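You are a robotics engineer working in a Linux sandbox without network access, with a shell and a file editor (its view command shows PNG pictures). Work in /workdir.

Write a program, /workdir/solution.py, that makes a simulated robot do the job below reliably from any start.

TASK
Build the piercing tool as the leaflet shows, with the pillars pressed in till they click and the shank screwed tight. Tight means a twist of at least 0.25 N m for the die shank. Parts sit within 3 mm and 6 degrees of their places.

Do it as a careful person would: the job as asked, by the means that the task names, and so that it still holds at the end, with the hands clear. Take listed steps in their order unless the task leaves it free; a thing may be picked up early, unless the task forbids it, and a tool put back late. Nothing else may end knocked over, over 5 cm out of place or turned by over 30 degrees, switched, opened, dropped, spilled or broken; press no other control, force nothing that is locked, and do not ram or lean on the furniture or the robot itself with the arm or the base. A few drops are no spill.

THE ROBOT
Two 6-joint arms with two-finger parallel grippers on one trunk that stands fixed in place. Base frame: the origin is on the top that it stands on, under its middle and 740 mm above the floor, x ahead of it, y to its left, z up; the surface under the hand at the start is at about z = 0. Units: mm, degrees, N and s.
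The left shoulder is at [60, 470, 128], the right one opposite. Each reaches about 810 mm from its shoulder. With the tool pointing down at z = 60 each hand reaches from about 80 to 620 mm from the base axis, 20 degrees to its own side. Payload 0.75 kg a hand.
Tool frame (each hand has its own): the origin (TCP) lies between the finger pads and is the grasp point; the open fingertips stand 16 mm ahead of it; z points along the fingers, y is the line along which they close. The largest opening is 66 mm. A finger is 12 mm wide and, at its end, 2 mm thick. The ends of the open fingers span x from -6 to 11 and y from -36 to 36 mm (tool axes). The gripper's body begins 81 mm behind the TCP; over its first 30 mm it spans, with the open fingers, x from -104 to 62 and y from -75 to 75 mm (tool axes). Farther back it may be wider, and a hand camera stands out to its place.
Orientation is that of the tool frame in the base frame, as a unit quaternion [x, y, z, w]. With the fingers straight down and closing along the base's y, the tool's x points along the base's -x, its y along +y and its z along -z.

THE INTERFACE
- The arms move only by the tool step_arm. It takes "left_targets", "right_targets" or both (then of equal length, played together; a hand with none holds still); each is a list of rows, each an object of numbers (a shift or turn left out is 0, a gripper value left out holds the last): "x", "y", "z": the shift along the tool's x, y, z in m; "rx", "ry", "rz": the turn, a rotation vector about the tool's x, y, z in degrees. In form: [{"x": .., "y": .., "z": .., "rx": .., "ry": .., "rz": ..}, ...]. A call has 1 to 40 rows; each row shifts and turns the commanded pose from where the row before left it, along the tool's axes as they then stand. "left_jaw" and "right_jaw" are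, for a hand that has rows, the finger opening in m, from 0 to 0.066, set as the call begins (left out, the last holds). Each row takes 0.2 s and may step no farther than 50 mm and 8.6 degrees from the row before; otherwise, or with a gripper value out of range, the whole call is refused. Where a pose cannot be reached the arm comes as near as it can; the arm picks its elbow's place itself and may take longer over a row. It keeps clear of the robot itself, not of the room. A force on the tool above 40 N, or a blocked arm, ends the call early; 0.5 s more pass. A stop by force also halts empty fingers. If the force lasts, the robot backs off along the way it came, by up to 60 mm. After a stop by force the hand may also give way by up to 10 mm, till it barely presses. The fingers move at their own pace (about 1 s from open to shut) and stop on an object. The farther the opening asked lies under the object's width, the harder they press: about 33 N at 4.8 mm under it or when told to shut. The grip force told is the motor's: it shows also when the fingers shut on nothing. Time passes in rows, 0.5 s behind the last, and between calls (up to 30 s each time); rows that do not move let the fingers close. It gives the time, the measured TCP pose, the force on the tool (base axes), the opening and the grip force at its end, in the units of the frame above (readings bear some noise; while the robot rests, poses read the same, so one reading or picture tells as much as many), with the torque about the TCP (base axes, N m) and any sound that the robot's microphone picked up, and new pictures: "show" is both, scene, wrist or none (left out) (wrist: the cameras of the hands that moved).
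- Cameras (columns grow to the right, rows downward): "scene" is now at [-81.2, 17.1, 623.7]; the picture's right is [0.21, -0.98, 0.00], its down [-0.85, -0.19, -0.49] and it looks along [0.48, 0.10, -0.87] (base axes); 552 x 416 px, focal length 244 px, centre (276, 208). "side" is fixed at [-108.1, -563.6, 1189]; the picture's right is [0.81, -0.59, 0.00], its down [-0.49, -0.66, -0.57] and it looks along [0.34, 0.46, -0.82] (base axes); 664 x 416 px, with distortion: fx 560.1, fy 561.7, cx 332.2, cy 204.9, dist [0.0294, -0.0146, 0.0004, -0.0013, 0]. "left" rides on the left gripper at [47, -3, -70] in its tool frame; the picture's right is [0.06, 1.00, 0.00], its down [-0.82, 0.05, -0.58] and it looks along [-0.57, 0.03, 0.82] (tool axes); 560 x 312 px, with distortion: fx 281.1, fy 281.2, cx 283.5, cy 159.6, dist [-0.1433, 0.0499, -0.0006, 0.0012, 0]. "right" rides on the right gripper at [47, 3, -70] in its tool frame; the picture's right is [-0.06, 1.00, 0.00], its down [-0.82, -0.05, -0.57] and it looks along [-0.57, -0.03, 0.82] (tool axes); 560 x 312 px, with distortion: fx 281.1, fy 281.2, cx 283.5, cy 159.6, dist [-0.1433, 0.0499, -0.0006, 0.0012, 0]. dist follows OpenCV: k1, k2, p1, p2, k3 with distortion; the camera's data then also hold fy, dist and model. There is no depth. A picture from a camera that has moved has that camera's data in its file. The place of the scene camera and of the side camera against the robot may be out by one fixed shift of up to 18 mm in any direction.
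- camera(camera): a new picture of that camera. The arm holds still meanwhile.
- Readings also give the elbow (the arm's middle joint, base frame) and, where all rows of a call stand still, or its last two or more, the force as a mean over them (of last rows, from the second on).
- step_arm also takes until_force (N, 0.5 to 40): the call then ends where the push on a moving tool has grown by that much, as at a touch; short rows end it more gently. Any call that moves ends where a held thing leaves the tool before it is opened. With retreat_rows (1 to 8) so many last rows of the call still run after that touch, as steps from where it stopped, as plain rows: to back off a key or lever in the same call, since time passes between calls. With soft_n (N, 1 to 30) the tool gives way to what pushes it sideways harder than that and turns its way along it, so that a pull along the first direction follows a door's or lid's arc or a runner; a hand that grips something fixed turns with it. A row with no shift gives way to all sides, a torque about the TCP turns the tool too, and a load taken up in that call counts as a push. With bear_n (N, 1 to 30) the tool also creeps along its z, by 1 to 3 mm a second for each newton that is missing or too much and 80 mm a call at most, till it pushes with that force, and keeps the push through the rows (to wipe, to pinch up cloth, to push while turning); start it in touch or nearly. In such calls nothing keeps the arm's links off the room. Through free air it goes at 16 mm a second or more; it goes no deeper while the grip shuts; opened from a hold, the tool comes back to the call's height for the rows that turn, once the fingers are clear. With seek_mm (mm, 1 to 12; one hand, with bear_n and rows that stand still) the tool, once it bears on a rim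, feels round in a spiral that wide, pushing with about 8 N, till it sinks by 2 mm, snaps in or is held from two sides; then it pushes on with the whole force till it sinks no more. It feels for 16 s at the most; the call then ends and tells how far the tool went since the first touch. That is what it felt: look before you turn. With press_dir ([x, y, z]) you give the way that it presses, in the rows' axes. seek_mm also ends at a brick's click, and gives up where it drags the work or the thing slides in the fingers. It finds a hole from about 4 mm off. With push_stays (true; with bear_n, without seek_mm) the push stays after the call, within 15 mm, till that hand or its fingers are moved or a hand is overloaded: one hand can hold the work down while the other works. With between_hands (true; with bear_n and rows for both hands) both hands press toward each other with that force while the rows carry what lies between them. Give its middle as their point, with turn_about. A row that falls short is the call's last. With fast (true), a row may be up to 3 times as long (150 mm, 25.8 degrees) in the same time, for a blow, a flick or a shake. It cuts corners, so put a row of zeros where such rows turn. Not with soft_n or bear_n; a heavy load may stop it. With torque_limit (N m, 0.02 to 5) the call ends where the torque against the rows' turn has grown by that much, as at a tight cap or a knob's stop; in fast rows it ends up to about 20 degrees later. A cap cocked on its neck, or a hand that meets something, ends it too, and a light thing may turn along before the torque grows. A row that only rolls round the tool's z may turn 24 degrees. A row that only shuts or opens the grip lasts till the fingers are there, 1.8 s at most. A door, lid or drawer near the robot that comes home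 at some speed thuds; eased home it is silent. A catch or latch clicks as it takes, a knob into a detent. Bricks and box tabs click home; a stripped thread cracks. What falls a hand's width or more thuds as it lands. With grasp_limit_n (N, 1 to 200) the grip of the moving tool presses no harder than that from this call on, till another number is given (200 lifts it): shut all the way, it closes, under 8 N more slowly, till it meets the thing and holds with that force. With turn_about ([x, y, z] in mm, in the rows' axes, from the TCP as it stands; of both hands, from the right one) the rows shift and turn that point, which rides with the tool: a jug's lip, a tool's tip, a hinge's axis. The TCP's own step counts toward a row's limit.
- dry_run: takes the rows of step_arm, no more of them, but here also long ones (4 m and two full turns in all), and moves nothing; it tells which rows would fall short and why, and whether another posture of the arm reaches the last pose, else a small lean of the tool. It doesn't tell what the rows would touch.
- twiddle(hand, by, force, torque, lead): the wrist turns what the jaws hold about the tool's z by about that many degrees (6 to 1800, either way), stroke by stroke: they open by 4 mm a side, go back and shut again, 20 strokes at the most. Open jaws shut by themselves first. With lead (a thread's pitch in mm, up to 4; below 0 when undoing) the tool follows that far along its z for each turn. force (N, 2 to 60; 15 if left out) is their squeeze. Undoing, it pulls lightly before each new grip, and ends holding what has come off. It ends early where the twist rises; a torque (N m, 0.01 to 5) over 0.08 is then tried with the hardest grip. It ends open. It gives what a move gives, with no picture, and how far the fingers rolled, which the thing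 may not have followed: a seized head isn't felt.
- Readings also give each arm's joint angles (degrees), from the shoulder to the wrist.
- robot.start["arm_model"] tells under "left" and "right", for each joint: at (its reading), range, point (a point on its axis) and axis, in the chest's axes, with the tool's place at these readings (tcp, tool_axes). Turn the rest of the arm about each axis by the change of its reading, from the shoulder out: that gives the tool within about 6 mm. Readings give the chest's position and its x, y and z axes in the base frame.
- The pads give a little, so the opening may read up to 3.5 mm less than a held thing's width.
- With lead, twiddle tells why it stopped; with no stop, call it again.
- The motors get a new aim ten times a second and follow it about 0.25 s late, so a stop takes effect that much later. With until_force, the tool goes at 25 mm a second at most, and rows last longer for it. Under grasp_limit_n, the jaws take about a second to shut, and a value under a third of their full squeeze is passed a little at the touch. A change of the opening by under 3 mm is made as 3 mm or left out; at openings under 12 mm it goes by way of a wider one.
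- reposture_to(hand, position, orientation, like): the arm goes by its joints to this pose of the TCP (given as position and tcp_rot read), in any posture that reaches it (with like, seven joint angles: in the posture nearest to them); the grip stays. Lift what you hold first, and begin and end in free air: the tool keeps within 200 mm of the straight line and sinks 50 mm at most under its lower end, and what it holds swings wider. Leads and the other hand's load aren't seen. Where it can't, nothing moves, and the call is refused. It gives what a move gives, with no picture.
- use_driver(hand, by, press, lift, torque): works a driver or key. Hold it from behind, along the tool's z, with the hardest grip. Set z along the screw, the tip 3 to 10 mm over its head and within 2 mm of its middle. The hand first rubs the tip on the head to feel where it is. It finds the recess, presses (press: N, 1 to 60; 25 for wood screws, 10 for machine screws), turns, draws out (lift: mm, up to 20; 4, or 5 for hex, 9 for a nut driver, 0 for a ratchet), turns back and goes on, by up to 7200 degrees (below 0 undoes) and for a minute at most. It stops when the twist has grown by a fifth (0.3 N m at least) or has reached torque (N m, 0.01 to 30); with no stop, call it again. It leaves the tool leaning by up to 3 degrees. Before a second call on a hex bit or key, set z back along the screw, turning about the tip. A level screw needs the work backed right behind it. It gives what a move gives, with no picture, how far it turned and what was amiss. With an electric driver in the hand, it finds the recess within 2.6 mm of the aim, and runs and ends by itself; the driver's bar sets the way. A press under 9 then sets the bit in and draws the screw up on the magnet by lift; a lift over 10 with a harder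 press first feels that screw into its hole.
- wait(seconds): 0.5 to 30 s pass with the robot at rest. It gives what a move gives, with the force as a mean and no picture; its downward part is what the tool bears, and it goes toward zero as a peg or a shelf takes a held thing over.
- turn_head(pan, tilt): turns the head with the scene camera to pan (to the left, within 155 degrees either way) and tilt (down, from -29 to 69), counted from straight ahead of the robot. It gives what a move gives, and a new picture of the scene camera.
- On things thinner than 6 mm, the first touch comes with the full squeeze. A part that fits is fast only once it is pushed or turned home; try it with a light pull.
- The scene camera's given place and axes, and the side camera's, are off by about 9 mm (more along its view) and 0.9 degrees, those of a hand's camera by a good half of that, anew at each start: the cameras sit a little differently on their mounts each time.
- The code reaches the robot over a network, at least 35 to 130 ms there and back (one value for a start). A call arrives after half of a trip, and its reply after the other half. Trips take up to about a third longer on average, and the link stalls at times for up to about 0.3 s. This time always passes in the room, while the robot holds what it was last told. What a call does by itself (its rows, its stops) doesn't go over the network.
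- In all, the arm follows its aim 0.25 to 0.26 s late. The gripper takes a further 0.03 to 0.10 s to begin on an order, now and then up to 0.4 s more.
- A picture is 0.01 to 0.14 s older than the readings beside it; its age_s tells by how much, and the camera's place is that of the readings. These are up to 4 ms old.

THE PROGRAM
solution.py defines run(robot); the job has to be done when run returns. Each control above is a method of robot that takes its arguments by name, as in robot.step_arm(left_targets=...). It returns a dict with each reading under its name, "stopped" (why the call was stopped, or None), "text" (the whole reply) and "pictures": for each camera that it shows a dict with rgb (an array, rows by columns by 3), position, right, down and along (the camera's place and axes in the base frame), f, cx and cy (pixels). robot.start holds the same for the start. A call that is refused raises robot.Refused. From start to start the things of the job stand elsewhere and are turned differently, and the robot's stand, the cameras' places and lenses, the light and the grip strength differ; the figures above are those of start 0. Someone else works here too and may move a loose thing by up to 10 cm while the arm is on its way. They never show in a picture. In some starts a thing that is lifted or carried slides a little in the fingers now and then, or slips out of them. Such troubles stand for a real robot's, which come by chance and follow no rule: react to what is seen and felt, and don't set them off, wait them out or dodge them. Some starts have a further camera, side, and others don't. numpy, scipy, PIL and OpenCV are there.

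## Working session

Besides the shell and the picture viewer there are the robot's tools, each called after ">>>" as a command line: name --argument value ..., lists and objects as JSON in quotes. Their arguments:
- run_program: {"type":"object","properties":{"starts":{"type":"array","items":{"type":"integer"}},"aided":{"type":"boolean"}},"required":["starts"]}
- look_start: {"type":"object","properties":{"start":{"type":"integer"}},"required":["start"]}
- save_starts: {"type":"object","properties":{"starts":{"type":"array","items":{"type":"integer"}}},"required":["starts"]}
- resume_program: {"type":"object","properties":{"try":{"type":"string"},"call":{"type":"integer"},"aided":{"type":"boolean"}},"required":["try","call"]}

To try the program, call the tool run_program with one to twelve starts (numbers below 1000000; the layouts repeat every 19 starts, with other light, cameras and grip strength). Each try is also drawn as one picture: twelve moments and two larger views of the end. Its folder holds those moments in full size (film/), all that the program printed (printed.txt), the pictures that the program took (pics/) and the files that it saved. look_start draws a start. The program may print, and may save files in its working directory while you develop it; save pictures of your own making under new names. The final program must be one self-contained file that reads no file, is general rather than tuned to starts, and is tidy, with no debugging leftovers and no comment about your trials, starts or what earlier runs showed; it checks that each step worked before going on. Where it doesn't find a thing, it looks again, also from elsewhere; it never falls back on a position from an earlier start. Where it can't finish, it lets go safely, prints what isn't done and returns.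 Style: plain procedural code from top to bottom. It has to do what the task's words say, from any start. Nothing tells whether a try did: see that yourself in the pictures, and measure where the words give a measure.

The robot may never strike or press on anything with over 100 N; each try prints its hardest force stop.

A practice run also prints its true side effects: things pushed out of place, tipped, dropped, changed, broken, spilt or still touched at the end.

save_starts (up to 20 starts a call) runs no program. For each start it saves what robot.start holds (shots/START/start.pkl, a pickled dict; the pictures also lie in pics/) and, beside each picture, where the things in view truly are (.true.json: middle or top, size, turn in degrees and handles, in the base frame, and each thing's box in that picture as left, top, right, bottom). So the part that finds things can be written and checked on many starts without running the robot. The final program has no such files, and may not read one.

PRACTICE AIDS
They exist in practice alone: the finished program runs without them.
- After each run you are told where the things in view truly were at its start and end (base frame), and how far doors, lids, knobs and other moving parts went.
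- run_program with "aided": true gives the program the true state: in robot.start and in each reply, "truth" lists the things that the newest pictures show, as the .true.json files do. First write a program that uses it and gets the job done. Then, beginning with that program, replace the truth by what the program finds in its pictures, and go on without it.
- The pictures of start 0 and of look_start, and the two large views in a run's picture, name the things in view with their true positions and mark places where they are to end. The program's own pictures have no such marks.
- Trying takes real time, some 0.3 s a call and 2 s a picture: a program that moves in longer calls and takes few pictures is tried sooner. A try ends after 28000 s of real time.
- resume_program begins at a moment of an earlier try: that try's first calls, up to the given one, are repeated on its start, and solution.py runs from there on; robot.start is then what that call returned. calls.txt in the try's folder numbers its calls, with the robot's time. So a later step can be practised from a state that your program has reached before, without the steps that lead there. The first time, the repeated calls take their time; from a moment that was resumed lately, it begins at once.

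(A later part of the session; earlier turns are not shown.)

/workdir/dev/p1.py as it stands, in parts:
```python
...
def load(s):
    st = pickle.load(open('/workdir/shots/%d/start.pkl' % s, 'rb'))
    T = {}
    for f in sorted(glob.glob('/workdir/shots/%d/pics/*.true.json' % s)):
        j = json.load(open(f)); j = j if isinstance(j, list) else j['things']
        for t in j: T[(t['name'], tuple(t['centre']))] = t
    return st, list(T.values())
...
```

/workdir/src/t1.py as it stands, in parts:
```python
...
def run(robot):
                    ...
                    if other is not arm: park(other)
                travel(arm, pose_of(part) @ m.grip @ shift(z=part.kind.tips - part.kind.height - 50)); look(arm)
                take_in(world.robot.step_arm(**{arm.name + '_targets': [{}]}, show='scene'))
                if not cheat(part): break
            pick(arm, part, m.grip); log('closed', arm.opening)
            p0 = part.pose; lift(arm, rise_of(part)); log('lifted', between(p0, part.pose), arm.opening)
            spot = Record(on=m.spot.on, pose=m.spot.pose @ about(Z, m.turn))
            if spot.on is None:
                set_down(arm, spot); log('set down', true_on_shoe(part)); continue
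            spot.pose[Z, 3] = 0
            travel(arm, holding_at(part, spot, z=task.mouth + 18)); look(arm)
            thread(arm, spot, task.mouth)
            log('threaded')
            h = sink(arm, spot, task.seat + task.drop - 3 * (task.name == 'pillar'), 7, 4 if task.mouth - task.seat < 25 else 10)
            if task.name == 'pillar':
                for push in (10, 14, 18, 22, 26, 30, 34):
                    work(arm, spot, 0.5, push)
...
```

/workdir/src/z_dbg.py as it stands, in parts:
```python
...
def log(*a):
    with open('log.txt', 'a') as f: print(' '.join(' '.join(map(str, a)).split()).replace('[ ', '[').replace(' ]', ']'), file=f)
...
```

```bash
cd /workdir; f(){ sed -E 's/ w ([0-9.]+)//; s/(shoe|rack|block|bridge|plate|shank|spring|bush|punch|pillar):[0-9./]+ ?//g; s/miss \[[^]]*\] //; s/ n10//' | cut -c1-130; }; for s in 0 10 12 6; do echo S$s; awk '/==== dowel/{c++} /==== block/{c=0} c>=1' runs/019_start$s/log.txt | f | grep -E "push.*foot|placed"; done
```

```text
S0
35 r n4 F [4. -1. 0.] push 0.0 foot [31.8 11.7 21.] err [-0.6 0.4 1.] z 20 tilt 0/0.2
36 r F [7. -0. 0.] push 1.0 foot [32.4 11.5 16.9] err [-0.1 0.2 0.9] z 16 tilt 0/0.3
37 r F [4. 0. 0.] push 1.0 foot [32. 11.8 12.6] err [-0.3 0.6 0.6] z 12 tilt 0/0.0
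38 r F [7. 1. 2.] push 1.0 foot [31.7 12. 10.7] err [-0.5 0.9 0.7] z 10 tilt 0/0.3
placed dowel tilt 8 h 10.7 [32.01 12.01 10.66] err [-0.2 0.7 0.7] z 10 tilt 0/0.1
63 l n4 F [0. -0. 1.] push 0.0 foot [-32.4 -11.9 23.2] err [-0.1 0.3 0.2] z 23 tilt 0/0.3
64 l F [-1. 0. 5.] push 1.0 foot [-31.9 -12.3 21.4] err [0.3 -0.2 0.4] z 21 tilt 0/0.3
65 l F [-1. 0. 5.] push 1.0 foot [-31.8 -12. 20.3] err [0.4 0. 0.3] z 20 tilt 0/0.5
66 l F [2. 1. 5.] push 3.0 foot [-31.9 -12.5 18.8] err [0.2 -0.3 0.8] z 18 tilt 1/0.3
67 l F [0. 0. 2.] push 1.0 foot [-31.4 -12.3 18.4] err [0.7 -0.1 0.4] z 18 tilt 1/0.4
68 l F [-1. 1. 5.] push 1.0 foot [-30.9 -11.1 17.5] err [0.1 0. 0.5] z 17 tilt 1/0.8
69 l F [1. -0. 4.] push 3.0 foot [-31.7 -12. 16.6] err [0.2 0.4 -0.4] z 16 tilt 1/0.8
70 l F [0. 0. 8.] push 3.0 foot [-31.7 -12.1 15.9] err [0.2 0.2 -0.1] z 16 tilt 1/0.7
71 l F [2. 1. 8.] push 5.0 foot [-31.7 -12.5 14.3] err [0.3 -0.2 0.3] z 14 tilt 1/0.5
72 l F [1. 1. 8.] push 5.0 foot [-32.4 -12.9 12.8] err [0.6 -0.4 -0.2] z 12 tilt 2/0.5
73 l F [-0. 0. 8.] push 5.0 foot [-32.3 -12.6 11.] err [-0.3 -0.2 -0.] z 11 tilt 3/0.5
74 l F [1. 0. 9.] push 5.0 foot [-32. -12.9 10.1] err [0. -0.5 0.1] z 10 tilt 2/0.5
placed dowel tilt 16 h 10.1 [-32.02 -12.02 3.46] err [-0.7 -0.6 -6.6] z 10 tilt 2/2.8
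S10
35 r n3 F [1. 0. 1.] push 0.0 foot [-31.8 -11.7 23.7] err [-0.8 0.1 1.7] z 22 tilt 0/0.1
36 r F [4. 0. -2.] push 1.0 foot [-32.9 -11.6 14.8] err [-0.8 0.6 1.8] z 13 tilt 1/0.6
37 r F [3. -0. 0.] push 1.0 foot [-32.3 -11.6 11.5] err [-0.2 0.5 1.5] z 10 tilt 0/0.6
38 r F [2. -1. -0.] push 1.0 foot [-32.3 -11.5 11.5] err [-0.3 0.7 1.5] z 10 tilt 0/0.4
39 r F [4. -1. 4.] push 3.0 foot [-32. -11.6 11.5] err [0. 0.7 1.5] z 10 tilt 0/0.4
40 r F [1. -0. 6.] push 5.0 foot [-32.7 -11.4 11.4] err [-0.7 0.7 1.4] z 10 tilt 1/0.4
41 r F [3. 0. 14.] push 7.0 foot [-32.3 -11.8 11.2] err [-0.2 0.2 1.2] z 10 tilt 0/0.6
placed dowel tilt 8 h 11.2 [-32. -12. 10.23] err [-0.2 0.1 0.2] z 10 tilt 0/0.4
62 r n3 F [2. 0. 2.] push 0.0 foot [32.4 12.6 21.9] err [0.6 0.3 0.9] z 21 tilt 0/0.1
63 r F [8. 1. -0.] push 1.0 foot [31.5 12.8 12.2] err [-0.2 0.4 0.2] z 12 tilt 0/0.6
64 r F [-1. 1. -0.] push 1.0 foot [31.4 12.3 10.7] err [-0.2 -0.1 0.7] z 10 tilt 0/0.7
placed dowel tilt 24 h 10.7 [32. 11.94 10.61] err [-0.1 -0.3 0.6] z 10 tilt 0/0.5
S12
38 r n4 F [-1. 1. 0.] push 0.0 foot [-32.2 -12.6 22.9] err [0.5 -0.8 -0.1] z 23 tilt 0/0.3
39 r F [1. 1. 2.] push 1.0 foot [-32.3 -12.6 17.] err [0.3 -0.8 -0.] z 17 tilt 1/0.0
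40 r F [1. -0. 4.] push 1.0 foot [-32.8 -12.5 12.7] err [-0.3 -0.6 -0.3] z 12 tilt 1/0.3
41 r F [-0. 0. 4.] push 1.0 foot [-31.4 -11.2 12.3] err [0.5 -0.4 -0.7] z 12 tilt 1/0.6
42 r F [4. 2. 9.] push 3.0 foot [-31.5 -11.4 11.2] err [0.8 0.3 -0.8] z 12 tilt 1/0.7
43 r F [-1. 1. 5.] push 3.0 foot [-32.1 -11.9 10.1] err [0.3 -0.1 -1.9] z 12 tilt 1/0.6
placed dowel tilt 0 h 10.1 [-32.02 -11.98 11.38] err [0.3 -0.3 -0.6] z 12 tilt 1/0.6
64 r n4 F [2. -1. 6.] push 0.0 foot [31.7 12.2 22.] err [0. -0. -0.] z 22 tilt 0/0.1
65 r F [6. 0. 3.] push 1.0 foot [32. 12.1 19.7] err [0.3 -0. -0.3] z 19 tilt 0/0.1
66 r F [6. 1. -1.] push 1.0 foot [32.2 11.9 19.1] err [0.4 -0.2 0.1] z 19 tilt 1/0.4
67 r F [5. 1. 4.] push 3.0 foot [32.3 12.2 18.] err [0.4 0.3 -0.] z 18 tilt 1/0.8
68 r F [4. 0. 2.] push 1.0 foot [32.8 12.6 17.6] err [-0.5 -0.1 0.6] z 17 tilt 1/0.5
69 r F [5. 1. 6.] push 3.0 foot [32.3 12. 16.4] err [0.4 0. 0.4] z 16 tilt 1/0.7
70 r F [4. 0. 6.] push 3.0 foot [31.8 12.1 15.4] err [-0.2 0. 0.4] z 15 tilt 1/0.6
71 r F [3. -0. 5.] push 3.0 foot [31.9 12.2 14.3] err [0.2 0.2 0.3] z 14 tilt 1/0.4
72 r F [0. 1. 3.] push 3.0 foot [31.6 11.5 13.4] err [-0. -0.5 0.4] z 13 tilt 1/0.5
73 r F [3. -0. 3.] push 3.0 foot [31.8 12.1 12.2] err [0.2 0.3 0.2] z 12 tilt 1/1.0
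74 r F [5. 0. 6.] push 3.0 foot [32.3 12.2 11.1] err [-0.2 0.8 0.1] z 11 tilt 1/0.6
75 r F [4. 0. 4.] push 3.0 foot [31.7 11.9 10.2] err [-0. 0.1 -0.8] z 10 tilt 1/0.9
placed dowel tilt 16 h 10.2 [32. 12. 10.59] err [0.3 0.2 -0.4] z 10 tilt 1/0.8
S6
56 l n4 F [0. 1. 1.] push 0.0 foot [32.1 12.6 24.3] err [0.7 -0.5 0.3] z 24 tilt 0/0.2
57 l F [0. 1. 3.] push 1.0 foot [32. 12.2 22.] err [0.6 -0.8 -0.] z 22 tilt 0/0.3
58 l F [-0. 0. 8.] push 1.0 foot [32.5 11.8 20.6] err [0.6 -0.2 -0.5] z 21 tilt 0/0.4
59 l F [1. -1. 7.] push 3.0 foot [32.1 11.9 19.3] err [0.2 -0.1 0.3] z 19 tilt 1/0.5
60 l F [-0. -1. 5.] push 3.0 foot [31.9 12.4 18.2] err [0.4 -0.5 0.2] z 18 tilt 1/0.5
61 l F [-0. -0. 10.] push 1.0 foot [33.1 11.6 17.5] err [0.1 -0.7 -0.5] z 17 tilt 0/0.8
62 l F [-1. -0. 8.] push 3.0 foot [32.4 11.9 16.7] err [1. -0.9 -0.3] z 17 tilt 0/0.8
63 l F [-1. -0. 7.] push 3.0 foot [31.8 12.4 15.5] err [0.4 -0.5 -0.5] z 16 tilt 1/0.5
64 l F [0. -0. 7.] push 3.0 foot [32.1 11.9 14.8] err [0.2 -0. -0.2] z 15 tilt 1/0.5
65 l F [-0. 1. 11.] push 5.0 foot [32.2 11.9 13.9] err [0.2 -0.1 -0.1] z 14 tilt 1/0.4
66 l F [1. -2. 10.] push 5.0 foot [32.6 11.8 12.7] err [0.6 -0.3 -0.3] z 13 tilt 0/0.5
67 l F [0. -1. 11.] push 5.0 foot [32.1 11.9 11.5] err [0.2 -0.2 -0.5] z 12 tilt 0/0.3
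68 l F [1. 1. 10.] push 5.0 foot [32.4 11.5 10.3] err [0.5 -0.4 -1.7] z 11 tilt 0/0.5
placed dowel tilt 0 h 10.3 [31.99 11.94 10.15] err [0.4 -0.3 -1.8] z 11 tilt 0/0.6
109 l n4 F [0. -0. 1.] push 0.0 foot [-32.7 -13.4 23.8] err [0. -0.8 -0.2] z 24 tilt 0/0.2
110 l F [1. 1. 5.] push 1.0 foot [-31.8 -12.5 21.6] err [0.2 -1.2 0.6] z 21 tilt 1/0.6
111 l F [1. -0. 5.] push 1.0 foot [-32.1 -12.4 20.2] err [-0. -1. 0.2] z 20 tilt 1/0.7
112 l F [-2. 0. 4.] push 3.0 foot [-32. -12.2 18.7] err [0. -0.9 0.7] z 18 tilt 1/0.6
113 l F [0. -0. 10.] push 1.0 foot [-31.2 -13. 16.9] err [0.3 -0.6 -0.1] z 17 tilt 1/0.9
114 l F [-0. 1. 6.] push 3.0 foot [-31.6 -12.6 15.9] err [0.5 -1.2 -0.1] z 16 tilt 1/0.6
115 l F [-0. 0. 8.] push 3.0 foot [-32. -12.5 14.9] err [0.2 -1. -0.1] z 15 tilt 0/0.5
116 l F [0. 0. 7.] push 3.0 foot [-31.9 -12.6 13.7] err [0.4 -1.1 -0.3] z 14 tilt 0/0.5
117 l F [1. 0. 11.] push 3.0 foot [-31.8 -12.5 13.] err [0. -0.1 0.] z 13 tilt 0/0.6
118 l F [1. 0. 10.] push 5.0 foot [-32.1 -12.6 11.6] err [0.2 -1. -0.4] z 12 tilt 0/0.7
119 l F [0. 1. 10.] push 5.0 foot [-31.9 -12.3 9.9] err [0.4 -0.7 -0.1] z 10 tilt 0/0.6
placed dowel tilt 0 h 9.9 [-32.02 -12.05 9.82] err [0.2 -0.6 -0.2] z 10 tilt 0/0.4
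```

```bash
cd /workdir; f(){ sed -E 's/(rack|plate|shank|spring|bush|punch|pillar):[0-9./]+ ?//g; s/miss \[[^]]*\] //; s/ n10//' | cut -c1-170; }; echo S7; awk '/==== block/{c++} /==== button/{c=0} c>=1' runs/019_start7/log.txt | f | head -18; echo S12; awk '/==== button/{c++} c==1' runs/019_start12/log.txt | f | tail -n +7; echo S10;  awk '/==== button/{c++} c==1' runs/019_start10/log.txt | f | grep -E "push.*foot|placed"
```

```text
S7
==== block left 0 2.4 t 196.8
87 r n25 [321. -429. 264.] F [2. 1. 1.] w 18.8
88 l n20 [344. 386. 80.] F [1. -0. 1.] w 66.0
89 LOOK l [1.3 -0.6 0.8 0.1 -0.3 -0.2] shoe:0.94/2.9/0.2 block:0.94/3.4/1.2 bridge:0.84/1.0/0.6 
91 l n4 [345. 388. 47.] F [0. 0. 1.] w 66.0
92 LOOK l [0.1 -0.1 0. 0. 0. 0.] block:0.01/1.5/0.0 
93 l n5 [344. 387. 25.] F [1. 0. 1.] w 66.0
94 LOOK l [-0. 0. -0. 0. 0. 0.] block:0.04/2.2/0.2
95 l n5 [345. 388. 19.] F [1. -0. 1.] w 66.0
96 l n2 [345. 388. 19.] F [-0. -1. 0.] w 66.0
97 l n2 [345. 388. 19.] F [2. 0. 1.] w 66.0
closed 0.0
99 l n5 [348. 387. 37.] F [-0. -0. -3.] w 0.0 push -1.0
100 LOOK l [-0. 0. -0. 0. 0. 0.] ? block:0.06/4.7/0.6
lifted [0. 0. 0. 0. -0. 0.] 0.0
101 l n23 F [-6. 0. -1.] w 0.0 foot [1.8 0.3 83.2] ?
102 LOOK l [-0.1 -0.3 0.6 0.1 0.1 0.1] ? block:0.08/4.7/1.1
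103 l n5 F [2. -0. 2.] w 0.0 foot [1.4 0.6 71.6] ?
S12
111 LOOK l [0.1 -0.3 0.1 -0. 0. -0.] shoe:0.77/0.7/0.2 button:0.72/0.9/1.3
112 l n4 [232. 167. 33.] F [1. 0. 1.] w 33.7
113 l n2 [233. 167. 32.] F [-3. 1. -1.] w 33.7
closed 14.6
115 l n5 [233. 166. 47.] F [-1. 0. -2.] w 14.6 push -1.0
116 LOOK l [0. 0. -0.1 0. 0. -0.] err [-0.9 0. -0.3] z 15 tilt 1/1.5 shoe:1.00/0.7/0.2 button:0.68/2.3/1.6
lifted [-1.21 -0.22 0.04 -0.21 1.08 -0.] 14.6
117 l n22 F [-6. -0. -1.] w 14.6 foot [14.1 -0.4 56.2] err [-0.2 -0.6 0.2] z 56 tilt 1/0.2
118 LOOK l [0.4 0.4 0.4 0. -0. 0.1] err [0.2 -0.4 0.] z 56 tilt 1/0.5 shoe:0.93/2.2/0.6 block:0.86/0.6/1.2 button:0.83/0.7/0.5 dowel:0.83/1.3/1.1 button:0.72/0.7/1.1 
119 l n3 F [1. 0. 1.] w 14.6 foot [15.5 -1.1 48.] err [0.7 0. 0.] z 47 tilt 1/0.3
120 LOOK l [-0. 0. 0.1 0. -0. -0.] err [0.6 0.2 0.8] z 47 tilt 1/0.4 shoe:0.86/0.6/0.9 block:0.90/0.5/1.0 button:0.75/0.5/0.6 dowel:0.93/0.7/0.7 button:0.73/0.5/0.5
121 l n3 F [6. 1. -1.] w 14.6 foot [14.9 0.1 44.] err [0.6 -0. 0.] z 44 tilt 1/0.3
122 l n4 F [3. 1. 6.] w 14.6 push 0.0 foot [14.3 -0.5 39.4] err [-0. -0.6 0.4] z 39 tilt 6/0.7
123 l F [-6. 1. 3.] w 14.6 push 1.0 foot [13.7 -0.7 39.3] err [0.3 -1.2 0.3] z 38 tilt 6/0.7
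124 l F [-1. 1. 3.] w 14.6 push 3.0 foot [14.7 -0.6 37.7] err [0.5 -0.7 -0.3] z 37 tilt 6/0.9
125 l F [-3. 1. 3.] w 14.6 push 1.0 foot [14.9 -0.7 37.6] err [0.6 -0.8 -0.4] z 37 tilt 7/0.7
126 l F [-3. 1. 4.] w 14.6 push 3.0 foot [14.5 -1.4 37.4] err [0.4 -1.5 0.4] z 36 tilt 9/1.1
127 l F [1. -0. 4.] w 14.6 push 1.0 foot [14.2 -1.3 37.4] err [-0. -1.3 0.4] z 36 tilt 9/0.9
128 l F [-1. 1. 4.] w 14.6 push 3.0 foot [14.2 -1.8 37.2] err [0.5 -0.9 0.1] z 36 tilt 10/1.0
129 l F [-0. 2. 6.] w 14.6 push 5.0 foot [13.8 -3. 36.] err [0.1 -2.1 -1.] z 34 tilt 15/1.3
130 l F [4. 0. 7.] w 14.6 push 5.0 foot [13.6 -4.3 34.8] err [-0.6 -2. -1.2] z 33 tilt 20/1.4
131 l F [0. 1. 5.] w 14.8 push 5.0 foot [13.3 -4.1 33.3] err [-0.9 -2. -1.7] z 33 tilt 23/1.3
threaded
132 l F [-4. -0. 4.] w 14.8 push 1.0 foot [13.5 -4.5 33.2] err [-0.8 -2.3 -1.8] z 33 tilt 23/1.0
133 l F [-1. 0. 3.] w 14.8 push 3.0 foot [13.5 -3.9 33.2] err [-0.8 -1.7 -1.8] z 33 tilt 23/1.0
134 l F [2. 1. 4.] w 14.9 push 5.0 foot [13.4 -4.2 32.1] err [-0.8 -2. -2.9] z 32 tilt 25/1.3
135 l F [-1. 1. 6.] w 14.9 push 5.0 foot [13. -4.1 30.7] err [0. -1.4 -4.3] z 32 tilt 26/1.0
136 l F [1. 0. 6.] w 14.9 push 5.0 foot [12.8 -4.2 29.8] err [-0.1 -1.5 -5.2] z 32 tilt 25/1.1
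137 l F [2. 1. 6.] w 14.9 push 5.0 foot [13.1 -4.7 28.9] err [-0.3 -2.9 -6.1] z 32 tilt 25/1.2
138 l F [0. 1. 6.] w 14.9 push 5.0 foot [12.7 -5.2 27.6] err [-0.6 -3.4 -7.4] z 32 tilt 25/1.4
139 l F [3. 1. 6.] w 14.9 push 5.0 foot [13.1 -5.3 27.] err [-1.2 -3.1 -8.] z 32 tilt 25/1.2
140 l F [1. 1. 8.] w 14.9 push 7.0 foot [12.8 -5.3 24.9] err [-0.5 -3.5 -10.1] z 32 tilt 25/1.4
142 l n5 [367. 23. 82.] F [0. 1. -0.] w 25.0
143 LOOK l [-0.3 0.1 -0. 0. 0. -0.] shoe:0.89/0.7/0.7 block:0.74/0.5/2.0 button:0.68/0.5/0.7 dowel:0.89/0.7/0.4 button:0.46/2.9/1.1 
placed button tilt 0 h 24.9 [15.06 -0.02 22.76] err [2.4 2.4 -12.3] z 32 tilt 26/2.5
SNAP 143 button
S10
116 l n4 F [-1. 0. 0.] w 14.7 push 0.0 foot [-14.3 -0.5 39.5] err [-0. -0.1 -0.5] z 39 tilt 2/0.2
117 l F [-4. 0. 2.] w 14.7 push 1.0 foot [-14.8 -0. 37.8] err [-0. -0.6 -0.2] z 38 tilt 2/0.1
118 l F [-3. -0. 3.] w 14.7 push 1.0 foot [-14.6 0.3 37.7] err [-0.7 -0.7 -0.3] z 38 tilt 3/0.4
119 l F [-0. 0. 4.] w 14.7 push 3.0 foot [-15.1 -1.1 37.2] err [-0.1 -1.6 -0.8] z 36 tilt 8/1.1
120 l F [-2. -0. 1.] w 14.5 push 1.0 foot [-14.9 -0.7 35.] err [-0.5 -0.3 -0.] z 35 tilt 3/0.8
121 l F [-3. 1. -0.] w 14.7 push 1.0 foot [-14.5 0.2 34.3] err [-0.6 -0.8 -0.7] z 35 tilt 1/0.5
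122 l F [-2. -0. 4.] w 14.5 push 1.0 foot [-14.9 -0.4 33.4] err [0. -0.9 -0.6] z 34 tilt 1/0.8
123 l F [-1. 1. 5.] w 14.7 push 3.0 foot [-14.7 -0.1 32.2] err [0.2 -0.6 -0.8] z 33 tilt 1/0.4
124 l F [-3. 1. 3.] w 14.5 push 3.0 foot [-14.6 1.2 31.2] err [0.2 0.6 -0.8] z 32 tilt 1/0.4
125 l F [-5. 1. 5.] w 14.5 push 3.0 foot [-14.4 1.4 30.6] err [-0. 1.6 -1.4] z 31 tilt 2/0.5
126 l F [-0. 0. 6.] w 14.5 push 5.0 foot [-14.6 1.3 29.] err [-0.2 1.5 -2.] z 30 tilt 3/0.7
127 l F [-2. 0. 8.] w 14.5 push 5.0 foot [-14.9 1.3 27.9] err [-0.5 1.4 -2.1] z 29 tilt 3/0.8
128 l F [-2. 0. 8.] w 14.5 push 5.0 foot [-14.5 1.4 26.3] err [-0.1 1.5 -2.7] z 28 tilt 3/1.0
placed button tilt 8 h 26.3 [-15.01 -0.03 29.46] err [-0.7 0.2 0.5] z 28 tilt 3/0.3
```

```bash
cd /workdir; cat > dev/seq.py <<'EOF'
import sys,re
# compact view of insertions: usage seq.py RUN name starts...
run,name=sys.argv[1:3]
for s in sys.argv[3:]:
    on=False; out=[]
    for l in open('/workdir/runs/%s_start%s/log.txt'%(run,s)):
        if l.startswith('===='): on=l.split()[1]==name; out=[s+' '+' '.join(l.split()[2:4])+':']; first=True
        if not on: continue
        m=re.search(r'^(\d+) .* F \[(.*?)\].* push (\S+) foot \[(.*?)\](?: err \[(.*?)\] z (\S+) tilt (\d+))?',l)
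        if m:
            f=[float(x) for x in m[4].split()]; e=[float(x) for x in m[5].split()] if m[5] else None
            if first: out.append('#%s (%.1f,%.1f)'%(m[1],f[0],f[1])+('e(%.1f,%.1f)'%(e[0],e[1]) if e else '')); first=False
            out.append('p%g:%.1f'%(float(m[3]),f[2])+('/%s/%s°'%(m[6],m[7]) if e else ''))
        elif 'LOOK' in l and not first: out.append('L')
        elif l.startswith('!'): out.append(l.strip()[:40])
        elif l.startswith(('placed','set down','TROUBLE')): print(' '.join(out),'=>',l.strip()[l.find('h ') if l.startswith('placed') else 0:][:90]); on=False
EOF
python dev/seq.py 019 button 0 4 6 10; python dev/seq.py 019 block 0 4 6 10 12;  python dev/seq.py 019 bridge 0 4 6 10; python dev/seq.py 019 pillar 0 6 10 12 | cut -c1-200
```

```text
0 left 0: #122 (-14.9,0.4)e(0.1,0.4) p0:39.6/39/1° p1:34.7/35/1° p1:33.9/34/1° p1:31.6/32/1° p1:30.1/30/1° p3:28.7/29/1° p3:27.8/28/1° p3:26.8/27/1° p3:25.8/26/1° L => h 25.8 [-15.04 -0.01 25.71] err [-0.2 -0. -0.3] z 26 tilt 1/0.8
0 right 16: #154 (14.4,0.8)e(-0.6,-0.3) p0:40.3/39/1° p1:38.7/38/2° p1:38.6/38/2° p3:38.5/38/2° p1:37.3/37/2° p3:34.1/34/1° p1:33.4/33/0° p3:31.9/32/0° p3:30.3/30/0° p1:29.6/29/0° p3:28.1/28/0° p3:26.8/26/1° p3:25.5/25/0° L => h 25.5 [15.03 -0.02 25.68] err [-0.7 0.8 0.7] z 25 tilt 0/2.1
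4 left 0: #125 (15.3,0.2)e(1.2,-0.2) p0:39.0/38/2° p1:35.6/35/2° p1:32.3/31/2° p1:27.5/27/2° p1:25.7/25/2° L => h 25.7 [15.01 -0.01 25.33] err [-0.1 -0.6 1.3] z 24 tilt 0/0.6
4 left 0: #149 (-15.0,0.1)e(1.1,-0.4) p0:39.8/39/2° p1:36.6/36/3° p1:34.9/34/3° p1:34.2/34/2° p1:32.1/32/2° p3:30.6/30/2° p1:29.7/29/2° p3:28.2/28/2° p3:26.8/27/1° p3:25.7/26/1° L => h 25.7 [-14.96 -0.01 27.2] err [0.2 -0.6 1.2] z 26 tilt 1/0.8
6 left 0: #165 (15.3,-0.0)e(1.0,-0.3) p0:38.2/38/2° p1:38.4/38/2° p3:38.4/38/2° p1:38.3/38/2° p3:38.2/38/2° p5:37.9/38/3° p7:36.5/37/5° p7:36.2/38/3° p-2:42.0/43/3° p-5:48.7/50/3° L L p0:39.5/40/3° p1:38.4/39/4° p3:38.4/39/4° p1:38.4/39/4° p3:38.4/39/3° p5:38.4/39/3° p7:38.2/39/3° p-2:42.9/44/3° L L p0:38.8/39/3° p1:37.3/38/3° p1:35.7/36/3° p1:34.6/35/3° p1:33.0/34/2° p3:31.7/33/2° p3:30.9/32/2° p3:30.0/31/2° p3:29.2/30/2° p5:27.4/29/1° p5:26.0/27/1° L => h 26.0 [14.96 0.04 27.51] err [0.5 -0.2 -0.5] z 27 tilt 1/0.6
6 left 0: #222 (-14.1,-0.5)e(0.2,-0.2) p0:40.2/40/1° p1:40.3/40/1° p3:40.2/40/2° p-2:44.9/44/2° L L p0:39.7/39/2° p1:39.4/39/1° p3:39.3/38/1° p-2:46.1/45/1° L L p0:39.4/38/2° p1:36.3/35/1° p1:33.3/32/1° p1:29.3/28/2° p1:26.9/26/1° p1:27.0/26/1° p3:27.0/26/1° p5:26.9/26/1° p7:27.0/26/1° L => h 27.0 [-15.05 0.06 24.9] err [0.5 -0.7 0.9] z 24 tilt 0/3.1
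10 left 8: #116 (-14.3,-0.5)e(-0.0,-0.1) p0:39.5/39/2° p1:37.8/38/2° p1:37.7/38/3° p3:37.2/36/8° p1:35.0/35/3° p1:34.3/35/1° p1:33.4/34/1° p3:32.2/33/1° p3:31.2/32/1° p3:30.6/31/2° p5:29.0/30/3° p5:27.9/29/3° p5:26.3/28/3° L => h 26.3 [-15.01 -0.03 29.46] err [-0.7 0.2 0.5] z 28 tilt 3/0.3
10 left 0: #150 (14.4,-0.8)e(-0.3,-0.2) p0:41.4/40/2° p1:40.7/38/0° p3:40.8/38/1° p-2:49.6/48/1° L L p0:41.2/38/1° p1:39.2/36/1° p1:37.1/34/1° p1:36.0/34/1° p3:34.6/32/1° p1:33.6/32/0° p3:32.6/31/0° p3:31.3/29/0° p3:30.3/28/0° p3:28.9/27/0° p3:27.9/26/0° p3:26.8/25/1° p3:25.8/24/1° L => h 25.8 [15.03 -0. 25.59] err [-0.4 0.4 1.6] z 24 tilt 1/1.7
0 left 0: #97 (1.2,-0.4)e(0.2,-0.4) p0:60.0/60/0° p1:59.6/59/0° p3:52.8/52/2° p1:43.0/42/2° p1:32.3/31/2° p1:24.6/24/2° L => h 24.6 [-0.19 -0.08 23.53] err [-0.2 -0.1 -0.5] z 24 tilt 0/0.3 yaw -1.0/-0.1
4 left 0: #97 (0.4,0.6)e(0.4,-0.5) p0:61.7/59/4° p1:61.6/59/4° p3:55.1/52/5° p1:54.6/51/5° p1:48.6/46/4° p1:39.5/37/4° p1:28.8/26/4° p1:26.0/24/3° p3:23.5/24/0° L => h 23.5 [0.18 -0. 24.33] err [0.3 0. 0.3] z 24 tilt 0/0.6 yaw 0.0/0.1
6 left 0: #140 (-0.6,-0.0)e(-0.2,-0.9) p0:58.8/58/0° p1:55.7/56/0° p1:53.9/54/0° p1:44.5/44/0° p1:34.3/35/0° p1:24.3/24/0° L => h 24.3 [-0.07 0.15 23.78] err [0.4 -0.8 -0.2] z 24 tilt 0/0.5 yaw 0.0/-0.2
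10 left 0: #88 (-0.3,-0.2)e(-0.3,-0.2) p0:58.6/58/0° p1:54.2/54/0° p1:44.6/44/0° p1:34.9/35/0° p1:25.6/25/0° p1:23.9/24/0° L => h 23.9 [0.01 -0.07 24.11] err [0. 0.1 0.1] z 24 tilt 0/1.3 yaw 0.0/-0.0
12 left 0: #96 (0.1,-0.3)e(0.5,0.6) p0:61.0/61/1° p1:56.7/56/1° p1:52.1/52/1° p1:41.9/41/1° p1:31.5/31/1° p1:24.4/24/1° L => h 24.4 [-0.07 -0.12 23.73] err [0.4 0.7 -0.3] z 24 tilt 0/0.9 yaw 0.0/0.1
0 left 0: #188 (-0.1,0.4)e(-0.1,0.5) p0:51.0/50/1° p1:47.8/47/1° p1:45.3/45/1° p1:41.0/41/1° p1:40.5/40/1° L => h 40.5 [0.12 -0.01 40.19] err [0.1 -0. -0.6] z 40 tilt 0/0.2 yaw 0.0/0.3
4 left 0: #180 (0.7,-0.6)e(0.6,-0.6) p0:50.3/50/0° p1:47.2/47/0° p1:46.4/46/0° p1:42.1/42/0° p1:40.5/40/0° L => h 40.5 [0.19 -0.19 40.43] err [1.3 -0.2 -0.3] z 40 tilt 0/0.7 yaw 0.0/0.0
6 left 0: #270 (-0.7,0.1)e(-0.2,-0.8) p0:50.4/49/1° p1:47.1/46/1° p1:44.4/43/1° p1:41.0/40/1° p1:41.0/40/1° p3:40.9/40/1° p5:40.6/40/0° L => h 40.6 [-0.07 0.04 40.43] err [0.4 -0.9 -0.3] z 40 tilt 0/0.4 yaw 0.0/0.1
10 left 0: #192 (0.0,-0.6)e(0.0,-0.7) p0:50.3/49/1° p1:48.3/47/1° p1:43.9/43/1° p1:42.8/42/1° p3:42.4/41/1° p5:41.6/40/2° p5:41.4/40/1° p7:41.4/40/1° L => h 41.4 [-0.22 0.12 41.8] err [-0.1 0.2 0.1] z 40 tilt 2/0.8 yaw 0.0/-0.1
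0 right 0: #217 (64.2,-0.1) p0:20.5 p1:13.6 p1:7.1 p1:6.1 p3:6.0 p5:5.8 p7:5.7 p10:5.7 p14:5.2 ! 226 step_arm {'heard': 'snap'} p18:1.2 p22:-5.0 p26:-15.4 p30:-18.3 L => h -18.4 [64.03 0.05 5.13] ?
0 left 16: #254 (-63.6,1.2)e(2.1,0.8) p0:23.3/24/2° p1:17.3/18/3° p1:11.2/12/3° p1:5.0/6/2° p1:3.9/5/2° p3:3.6/5/2° ! 260 step_arm {'heard': 'snap'} p10:1.0/4/0° ! 262 step_arm {'stopped': 'stopped in
6 right 0: => set down err [-0.3 -1.3 0.] z 0 tilt 0/0.0
6 left 0: #316 (64.0,-0.3)e(0.5,-0.7) p0:23.0/23/1° p1:19.1/19/1° p1:17.4/17/2° p1:11.4/11/2° p1:7.0/7/2° p1:5.0/5/1° p3:5.0/5/1° p5:4.9/5/1° p7:4.8/5/1° ! 325 step_arm {'heard': 'snap'} p10:3.7/4/0° 
6 right 0: ! 336 step_arm {'stops so far': '1, the  ! 337 step_arm {'stops so far': '1, the  ! 338 step_arm {'stops so far': '1, the  ! 339 step_arm {'stops so far': '1, the  ! 340 step_arm {'stops so
6 left 0: ! 360 step_arm {'stops so far': '1, the  ! 361 step_arm {'stops so far': '1, the  ! 362 step_arm {'stops so far': '1, the  ! 363 step_arm {'stops so far': '1, the  ! 364 step_arm {'stops so 
10 right 0: #222 (-63.9,-0.3)e(-0.1,0.6) p0:22.5/22/0° p1:15.1/15/0° p1:7.2/7/0° p1:5.2/5/0° p3:5.1/5/0° p5:5.0/5/0° p7:4.9/5/0° p10:4.8/5/0° p14:4.3/5/2° ! 231 step_arm {'heard': 'snap'} p18:-4.1/4/0
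10 right 0: ! 240 step_arm {'stops so far': '1, the  ! 241 step_arm {'stops so far': '1, the  ! 242 step_arm {'stops so far': '1, the  ! 243 step_arm {'stops so far': '1, the  ! 244 step_arm {'stops s
10 left 0: ! 260 step_arm {'stops so far': '1, the  ! 261 step_arm {'stops so far': '1, the  ! 262 step_arm {'stops so far': '1, the  ! 263 step_arm {'stops so far': '1, the  ! 264 step_arm {'stops so
12 right 0: #222 (-63.8,0.2)e(0.4,-1.0) p0:26.9/26/0° p1:20.5/20/0° p1:14.0/13/1° p1:9.1/8/1° p1:5.9/5/1° p1:5.7/5/1° p3:5.8/5/1° p5:5.4/5/1° p7:5.3/5/2° p10:5.1/5/2° ! 232 step_arm {'heard': 'snap'} 
12 right 24: ! 242 step_arm {'stops so far': '1, the  ! 243 step_arm {'stops so far': '1, the  ! 244 step_arm {'stops so far': '1, the  ! 245 step_arm {'stops so far': '1, the  ! 246 step_arm {'stops 
```

```bash
cd /workdir; cat > dev/y1.py <<'EOF'
import pickle,sys,re,numpy as np
N={'dowel':'dowel pin','button':'die button','pillar':'guide pillar'}
for run,ss in (('018',[0,1,2,4,5,7]),('019',[0,4,6,7,10,12])):
  for s in ss:
    L=pickle.load(open('/workdir/runs/%s_start%d/log.pkl'%(run,s),'rb'))
    shoe=None; seq=[]; cur=None
    for e in L:
        T=e['r'].get('truth') or []
        for t in T:
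            if t['name']=='die shoe': shoe=t
        h=e.get('held')
        if e.get('push') is not None and e['push']>=0 and h in ('dowel','button') and shoe:
            p=np.array(e['r'][e['arm']+'_position']); c=[t for t in T if t['name']==N[h]]
            if not c: continue
            t=min(c,key=lambda t:np.linalg.norm(np.array(t['centre'])-p))
            if np.linalg.norm(np.array(t['centre'][:2])-shoe['centre'][:2])>45: continue
            if cur is None or e['n']-cur['n']>8 or cur['h']!=h: cur=dict(h=h,z=[],n=0); seq.append(cur)
            from scipy.spatial.transform import Rotation as R
            M=R.from_quat(e['r'][e['arm']+'_tcp_rot']).as_matrix()
            cur['n']=e['n']; cur['z'].append(t['foot_top_z'][0]); cur.setdefault('yaw',[]).append(t['yaw']-shoe['yaw']); cur['w']=t['yaw']; cur['hand']=np.degrees(np.arctan2(M[1,1],M[0,1]))-shoe['yaw']
    for c in seq: print(run,s,c['h'],'rel %4.0f..%4.0f'%(c['yaw'][0]%90,c['yaw'][-1]%90),'(%4.0f)'%(c['yaw'][-1]%360),'world %3.0f hand %3.0f'%(c['w']%90,c['hand']%90),[int(z) for z in c['z']])
EOF
python dev/y1.py | sort -k3,3 -k5,5n
```

```text
019 0 button rel    0..  89 (  89) world  85 hand  12 [39, 38, 38, 38, 37, 34, 33, 32, 30, 29, 28, 26, 25]
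019 0 button rel   14..  13 ( 283) world   9 hand  44 [39, 35, 34, 32, 30, 29, 28, 27, 26]
019 4 button rel   15..  14 ( 104) world  12 hand  14 [39, 36, 34, 34, 32, 30, 29, 28, 27, 26]
019 6 button rel   15..  89 (  89) world  63 hand  13 [38, 38, 38, 38, 38, 38, 37, 38, 40, 39, 39, 39, 39, 39, 39, 39, 38, 36, 35, 34, 33, 32, 31, 30, 29, 27]
019 10 button rel   16..  88 ( 358) world  62 hand  77 [39, 38, 38, 36, 35, 35, 34, 33, 32, 31, 30, 29, 28]
019 7 button rel   30..  29 (  29) world  41 hand  89 [40, 33, 26]
019 6 button rel   46..  45 ( 135) world  19 hand  73 [40, 40, 40, 39, 39, 38, 38, 35, 32, 28, 26, 26, 26, 26, 26]
019 12 button rel   60..  71 (  71) world   5 hand  72 [39, 38, 37, 37, 36, 36, 36, 34, 33, 33, 33, 33, 32, 32, 32, 32, 32, 32, 32]
019 4 button rel   60..  61 (  61) world  59 hand  14 [38, 35, 31, 27, 25]
019 12 button rel   73..  62 ( 332) world  86 hand  71 [40, 38, 36, 35, 33, 32, 25]
018 1 button rel   74..  75 ( 345) world  77 hand  89 [40, 38, 38, 37, 37, 37, 36, 34, 33, 32, 32, 31, 30, 29, 29, 29, 27]
019 7 button rel   79..  79 ( 259) world   1 hand  74 [39, 34, 26]
019 10 button rel   89..  89 ( 359) world  63 hand  77 [40, 38, 38, 38, 36, 34, 34, 32, 32, 31, 29, 28, 27, 26, 25, 24]
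018 0 dowel rel    0..  88 ( 358) world  84 hand  46 [22, 21, 21, 20, 18, 18, 18, 18, 17, 16, 16]
018 4 dowel rel    0..   3 (   3) world   1 hand  44 [22, 22, 21, 20, 20, 20, 18, 18, 18, 17, 17]
019 0 dowel rel    0..  76 ( 346) world  72 hand  46 [23, 21, 20, 18, 18, 17, 16, 16, 14, 12, 11, 10]
019 4 dowel rel    0..   9 (   9) world   7 hand  43 [23, 22, 20, 19, 18, 18, 17, 17, 16, 15, 15, 14, 14]
019 7 dowel rel    0..  10 (  10) world  22 hand  44 [22, 21, 19, 19, 18, 18, 17, 16, 15, 15, 14, 13, 13]
018 7 dowel rel    1..   2 (   2) world  14 hand  44 [22, 22, 18, 18, 18, 18, 18, 17, 16, 16, 14, 14]
019 6 dowel rel    1..   2 (   2) world  66 hand  58 [24, 22, 21, 19, 18, 17, 17, 16, 15, 14, 13, 12, 11]
019 7 dowel rel    1..  76 ( 346) world  88 hand  44 [22, 21, 19, 18, 18, 17, 17, 16, 15, 15, 14, 13, 12]
018 1 dowel rel   29..  26 (  26) world  28 hand  62 [21, 17, 16, 10, 10, 10, 10, 10, 10]
018 2 dowel rel   29..  29 (  29) world  31 hand  60 [18, 12, 10]
018 0 dowel rel   30..  30 (  30) world  26 hand  58 [23, 20, 14, 10]
018 5 dowel rel   30..  30 (  30) world  28 hand  58 [23, 20, 16, 10]
019 0 dowel rel   30..  29 (  29) world  25 hand  57 [20, 16, 12, 10]
019 12 dowel rel   30..  16 ( 286) world  40 hand  28 [23, 17, 12, 12, 12, 12]
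018 4 dowel rel   31..  31 (  31) world  29 hand  64 [25, 18, 12, 10]
019 4 dowel rel   31..  24 (  24) world  22 hand  64 [22, 21, 16, 14, 11, 10, 10, 10]
019 10 dowel rel   44..  42 ( 222) world  16 hand  81 [22, 13, 10, 10, 10, 10, 10]
018 1 dowel rel   45..  46 (  46) world  48 hand  47 [25, 23, 23, 18, 15, 10]
018 5 dowel rel   45..  47 (  47) world  45 hand  58 [21, 18, 16, 11, 10, 10, 10, 10]
019 10 dowel rel   46..  46 ( 226) world  20 hand   5 [21, 12, 10]
018 2 dowel rel   60..  60 (  60) world  62 hand  61 [21, 17, 11, 10]
019 6 dowel rel   75..  79 ( 349) world  53 hand  44 [24, 21, 20, 18, 17, 16, 15, 14, 13, 12, 10]
018 7 dowel rel   88..  87 ( 357) world   9 hand  44 [18, 18, 17, 17]
019 12 dowel rel   89..  85 ( 265) world  19 hand  28 [22, 19, 19, 18, 17, 16, 15, 14, 13, 12, 11, 10]
```

```bash
cd /workdir; ls runs/019_start4/pics | head -5; grep -n "LOOK" runs/019_start4/log.txt | awk -F'[: ]' '$2>108 && $2<150' | cut -c1-110; python - <<'EOF'
import cv2,numpy as np,glob
ims=[]
for r,n in (('4',[122,124]),('6',[160,162])):
    fs=sorted(glob.glob('/workdir/runs/019_start%s/o*.jpg'%r))
    for k in n:
        f=min(fs,key=lambda f:abs(int(f[-8:-4])-k)); im=cv2.imread(f); print(f,im.shape)
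        ims.append(cv2.resize(im[150:370,310:530],None,fx=2.4,fy=2.4,interpolation=cv2.INTER_CUBIC))
cv2.imwrite('/workdir/v/a.png',np.vstack([np.hstack(ims[:2]),np.hstack(ims[2:])]))
EOF
```

```text
000_left.json
000_left.png
000_right.json
000_right.png
000_scene.json
119:110 LOOK l [-0.1 -0.4 -0. 0. 0. 0.] plate:0.13/1.5/1.5 button:0.79/1.8/0.8 punch:0.86/1.2/0.2
121:113 LOOK l [-0.1 -0.3 -0. -0. 0. 0.] plate:0.13/0.9/0.5 button:0.83/1.0/0.9 punch:0.51/0.7/0.2
123:115 LOOK l [-0.1 0.1 0.1 -0. 0. -0.] plate:0.18/0.8/0.5 button:0.81/0.8/0.4
127:119 LOOK l [0. 0. -0. -0. 0. -0.] err [1.7 -0.9 0.2] z 16 tilt 0/1.9 plate:0.16/0.7/0.1 button:0.90/2.1/1.
130:121 LOOK l [0.2 0.4 -0.2 0. 0. 0.2] err [0.5 0.2 0.1] z 57 tilt 2/0.3 shoe:1.00/1.4/0.9 rack:0.96/0.6/0.2 
132:123 LOOK l [0.1 -0.2 -0.1 0. -0. -0.1] err [0.7 0. 0.6] z 48 tilt 2/0.2 shoe:1.00/0.5/1.0 rack:0.97/0.4/0.
141:132 LOOK l [-0. 0.1 -0. 0. 0. -0.] shoe:0.98/0.4/0.6 rack:0.99/0.3/0.5 block:0.84/0.5/0.7 plate:0.07/0.7/0
146:134 LOOK l [-0.2 0.4 0.2 -0. 0. -0.1] shoe:1.00/1.8/0.4 rack:1.00/0.9/0.6 button:0.82/0.4/0.4 spring:0.95/
148:137 LOOK l [-0.3 -0.1 -0. 0. 0. -0.] shoe:1.00/1.3/0.9 button:0.71/0.5/0.3 spring:0.93/0.7/0.3
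150:139 LOOK l [-0.1 0.1 0.1 0. 0. 0.1] shoe:1.00/1.1/0.8 button:0.76/0.5/0.5 spring:0.95/0.7/0.4
154:143 LOOK l [0.2 0.1 0. -0. 0. -0.1] err [-0.2 0.5 -1.] z 18 tilt 1/2.1 shoe:1.00/0.9/0.8 button:0.71/2.0/1
157:145 LOOK l [0.1 -0.4 -0.3 0. -0.1 0.] err [1.1 -0.1 0.3] z 59 tilt 2/0.1 shoe:1.00/1.3/0.7 rack:0.99/0.5/0
159:147 LOOK l [-0.1 -0. 0. -0. 0. 0.] err [1. -0.2 -0.2] z 49 tilt 2/0.2 shoe:1.00/0.5/0.4 rack:1.00/0.4/0.8 
/workdir/runs/019_start4/o0121.jpg (468, 840, 3)
/workdir/runs/019_start4/o0123.jpg (468, 840, 3)
/workdir/runs/019_start6/o0159.jpg (468, 840, 3)
/workdir/runs/019_start6/o0161.jpg (468, 840, 3)
```

View /workdir/v/a.png

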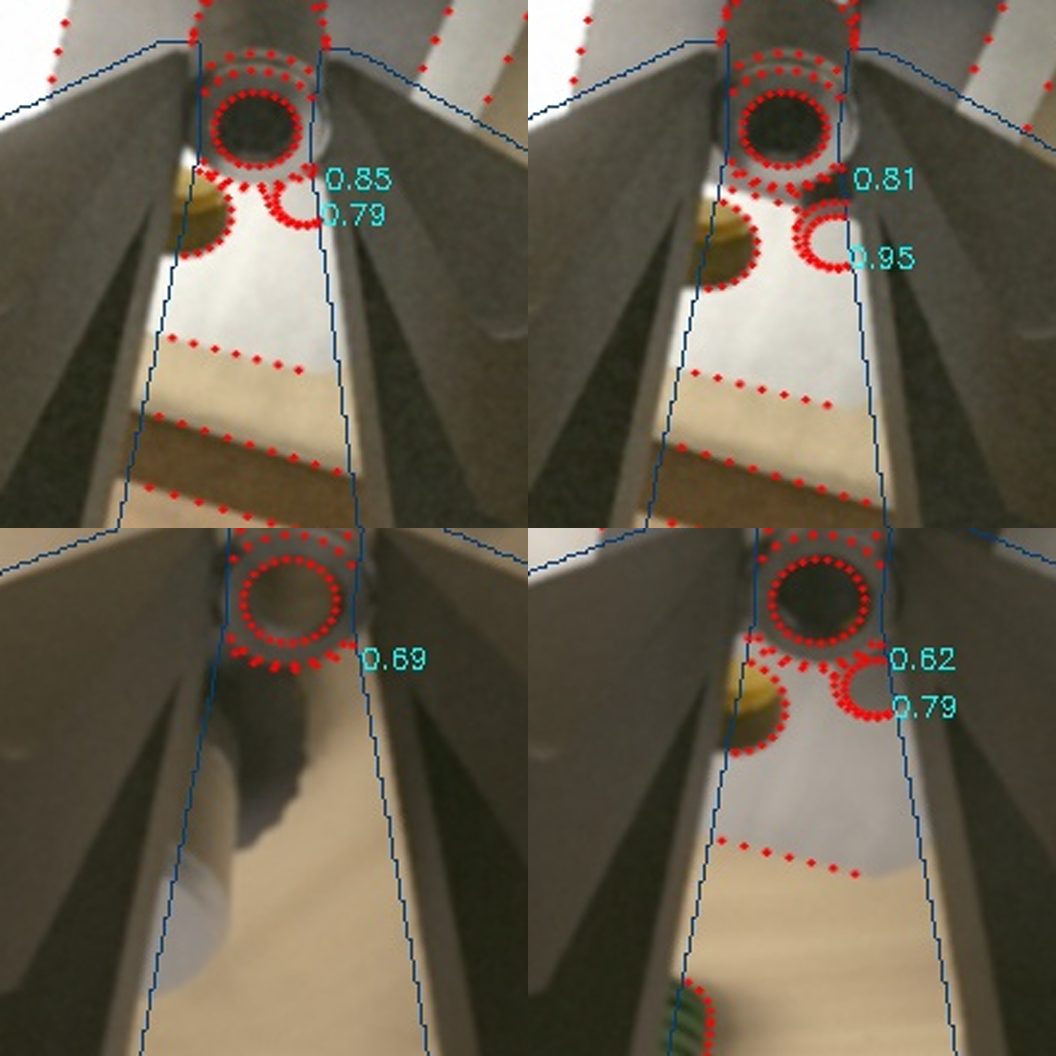

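```bash
cd /workdir; ls runs/019_start4/pics | grep -E "^(1[12]|0[34])" | tr '\n' ' '; python - <<'EOF'
import cv2,numpy as np,glob
ims=[]
for r,k in (('4',119),('4',121),('6',159)):
    o=cv2.imread('/workdir/runs/019_start%s/o%04d.jpg'%(r,k))
    o1=cv2.resize(o,(560,312),interpolation=cv2.INTER_AREA)
    best=min(glob.glob('/workdir/runs/019_start%s/pics/*_left.png'%r),key=lambda f:np.abs((255*(cv2.imread(f)/255.)**.7)[::4,::4]-o1[::4,::4]).mean()); print(best)
    raw=(255*(cv2.imread(best)/255.)**.6).astype(np.uint8)
    ims.append(np.vstack([cv2.resize(raw[64:164,244:324],None,fx=5,fy=5,interpolation=cv2.INTER_CUBIC),cv2.resize(o[96:246,366:486],(400,500),interpolation=cv2.INTER_CUBIC)]))
cv2.imwrite('/workdir/v/a.png',np.hstack(ims))
EOF
```

```text
030_scene.json 030_scene.png 032_right.json 032_right.png 034_right.json 034_right.png 040_right.json 040_right.png 043_right.json 043_right.png 045_right.json 045_right.png 111_left.json 111_left.png 113_left.json 113_left.png 118_left.json 118_left.png 120_left.json 120_left.png 122_left.json 122_left.png /workdir/runs/019_start4/pics/149_left.png
/workdir/runs/019_start4/pics/152_left.png
/workdir/runs/019_start6/pics/192_left.png
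```

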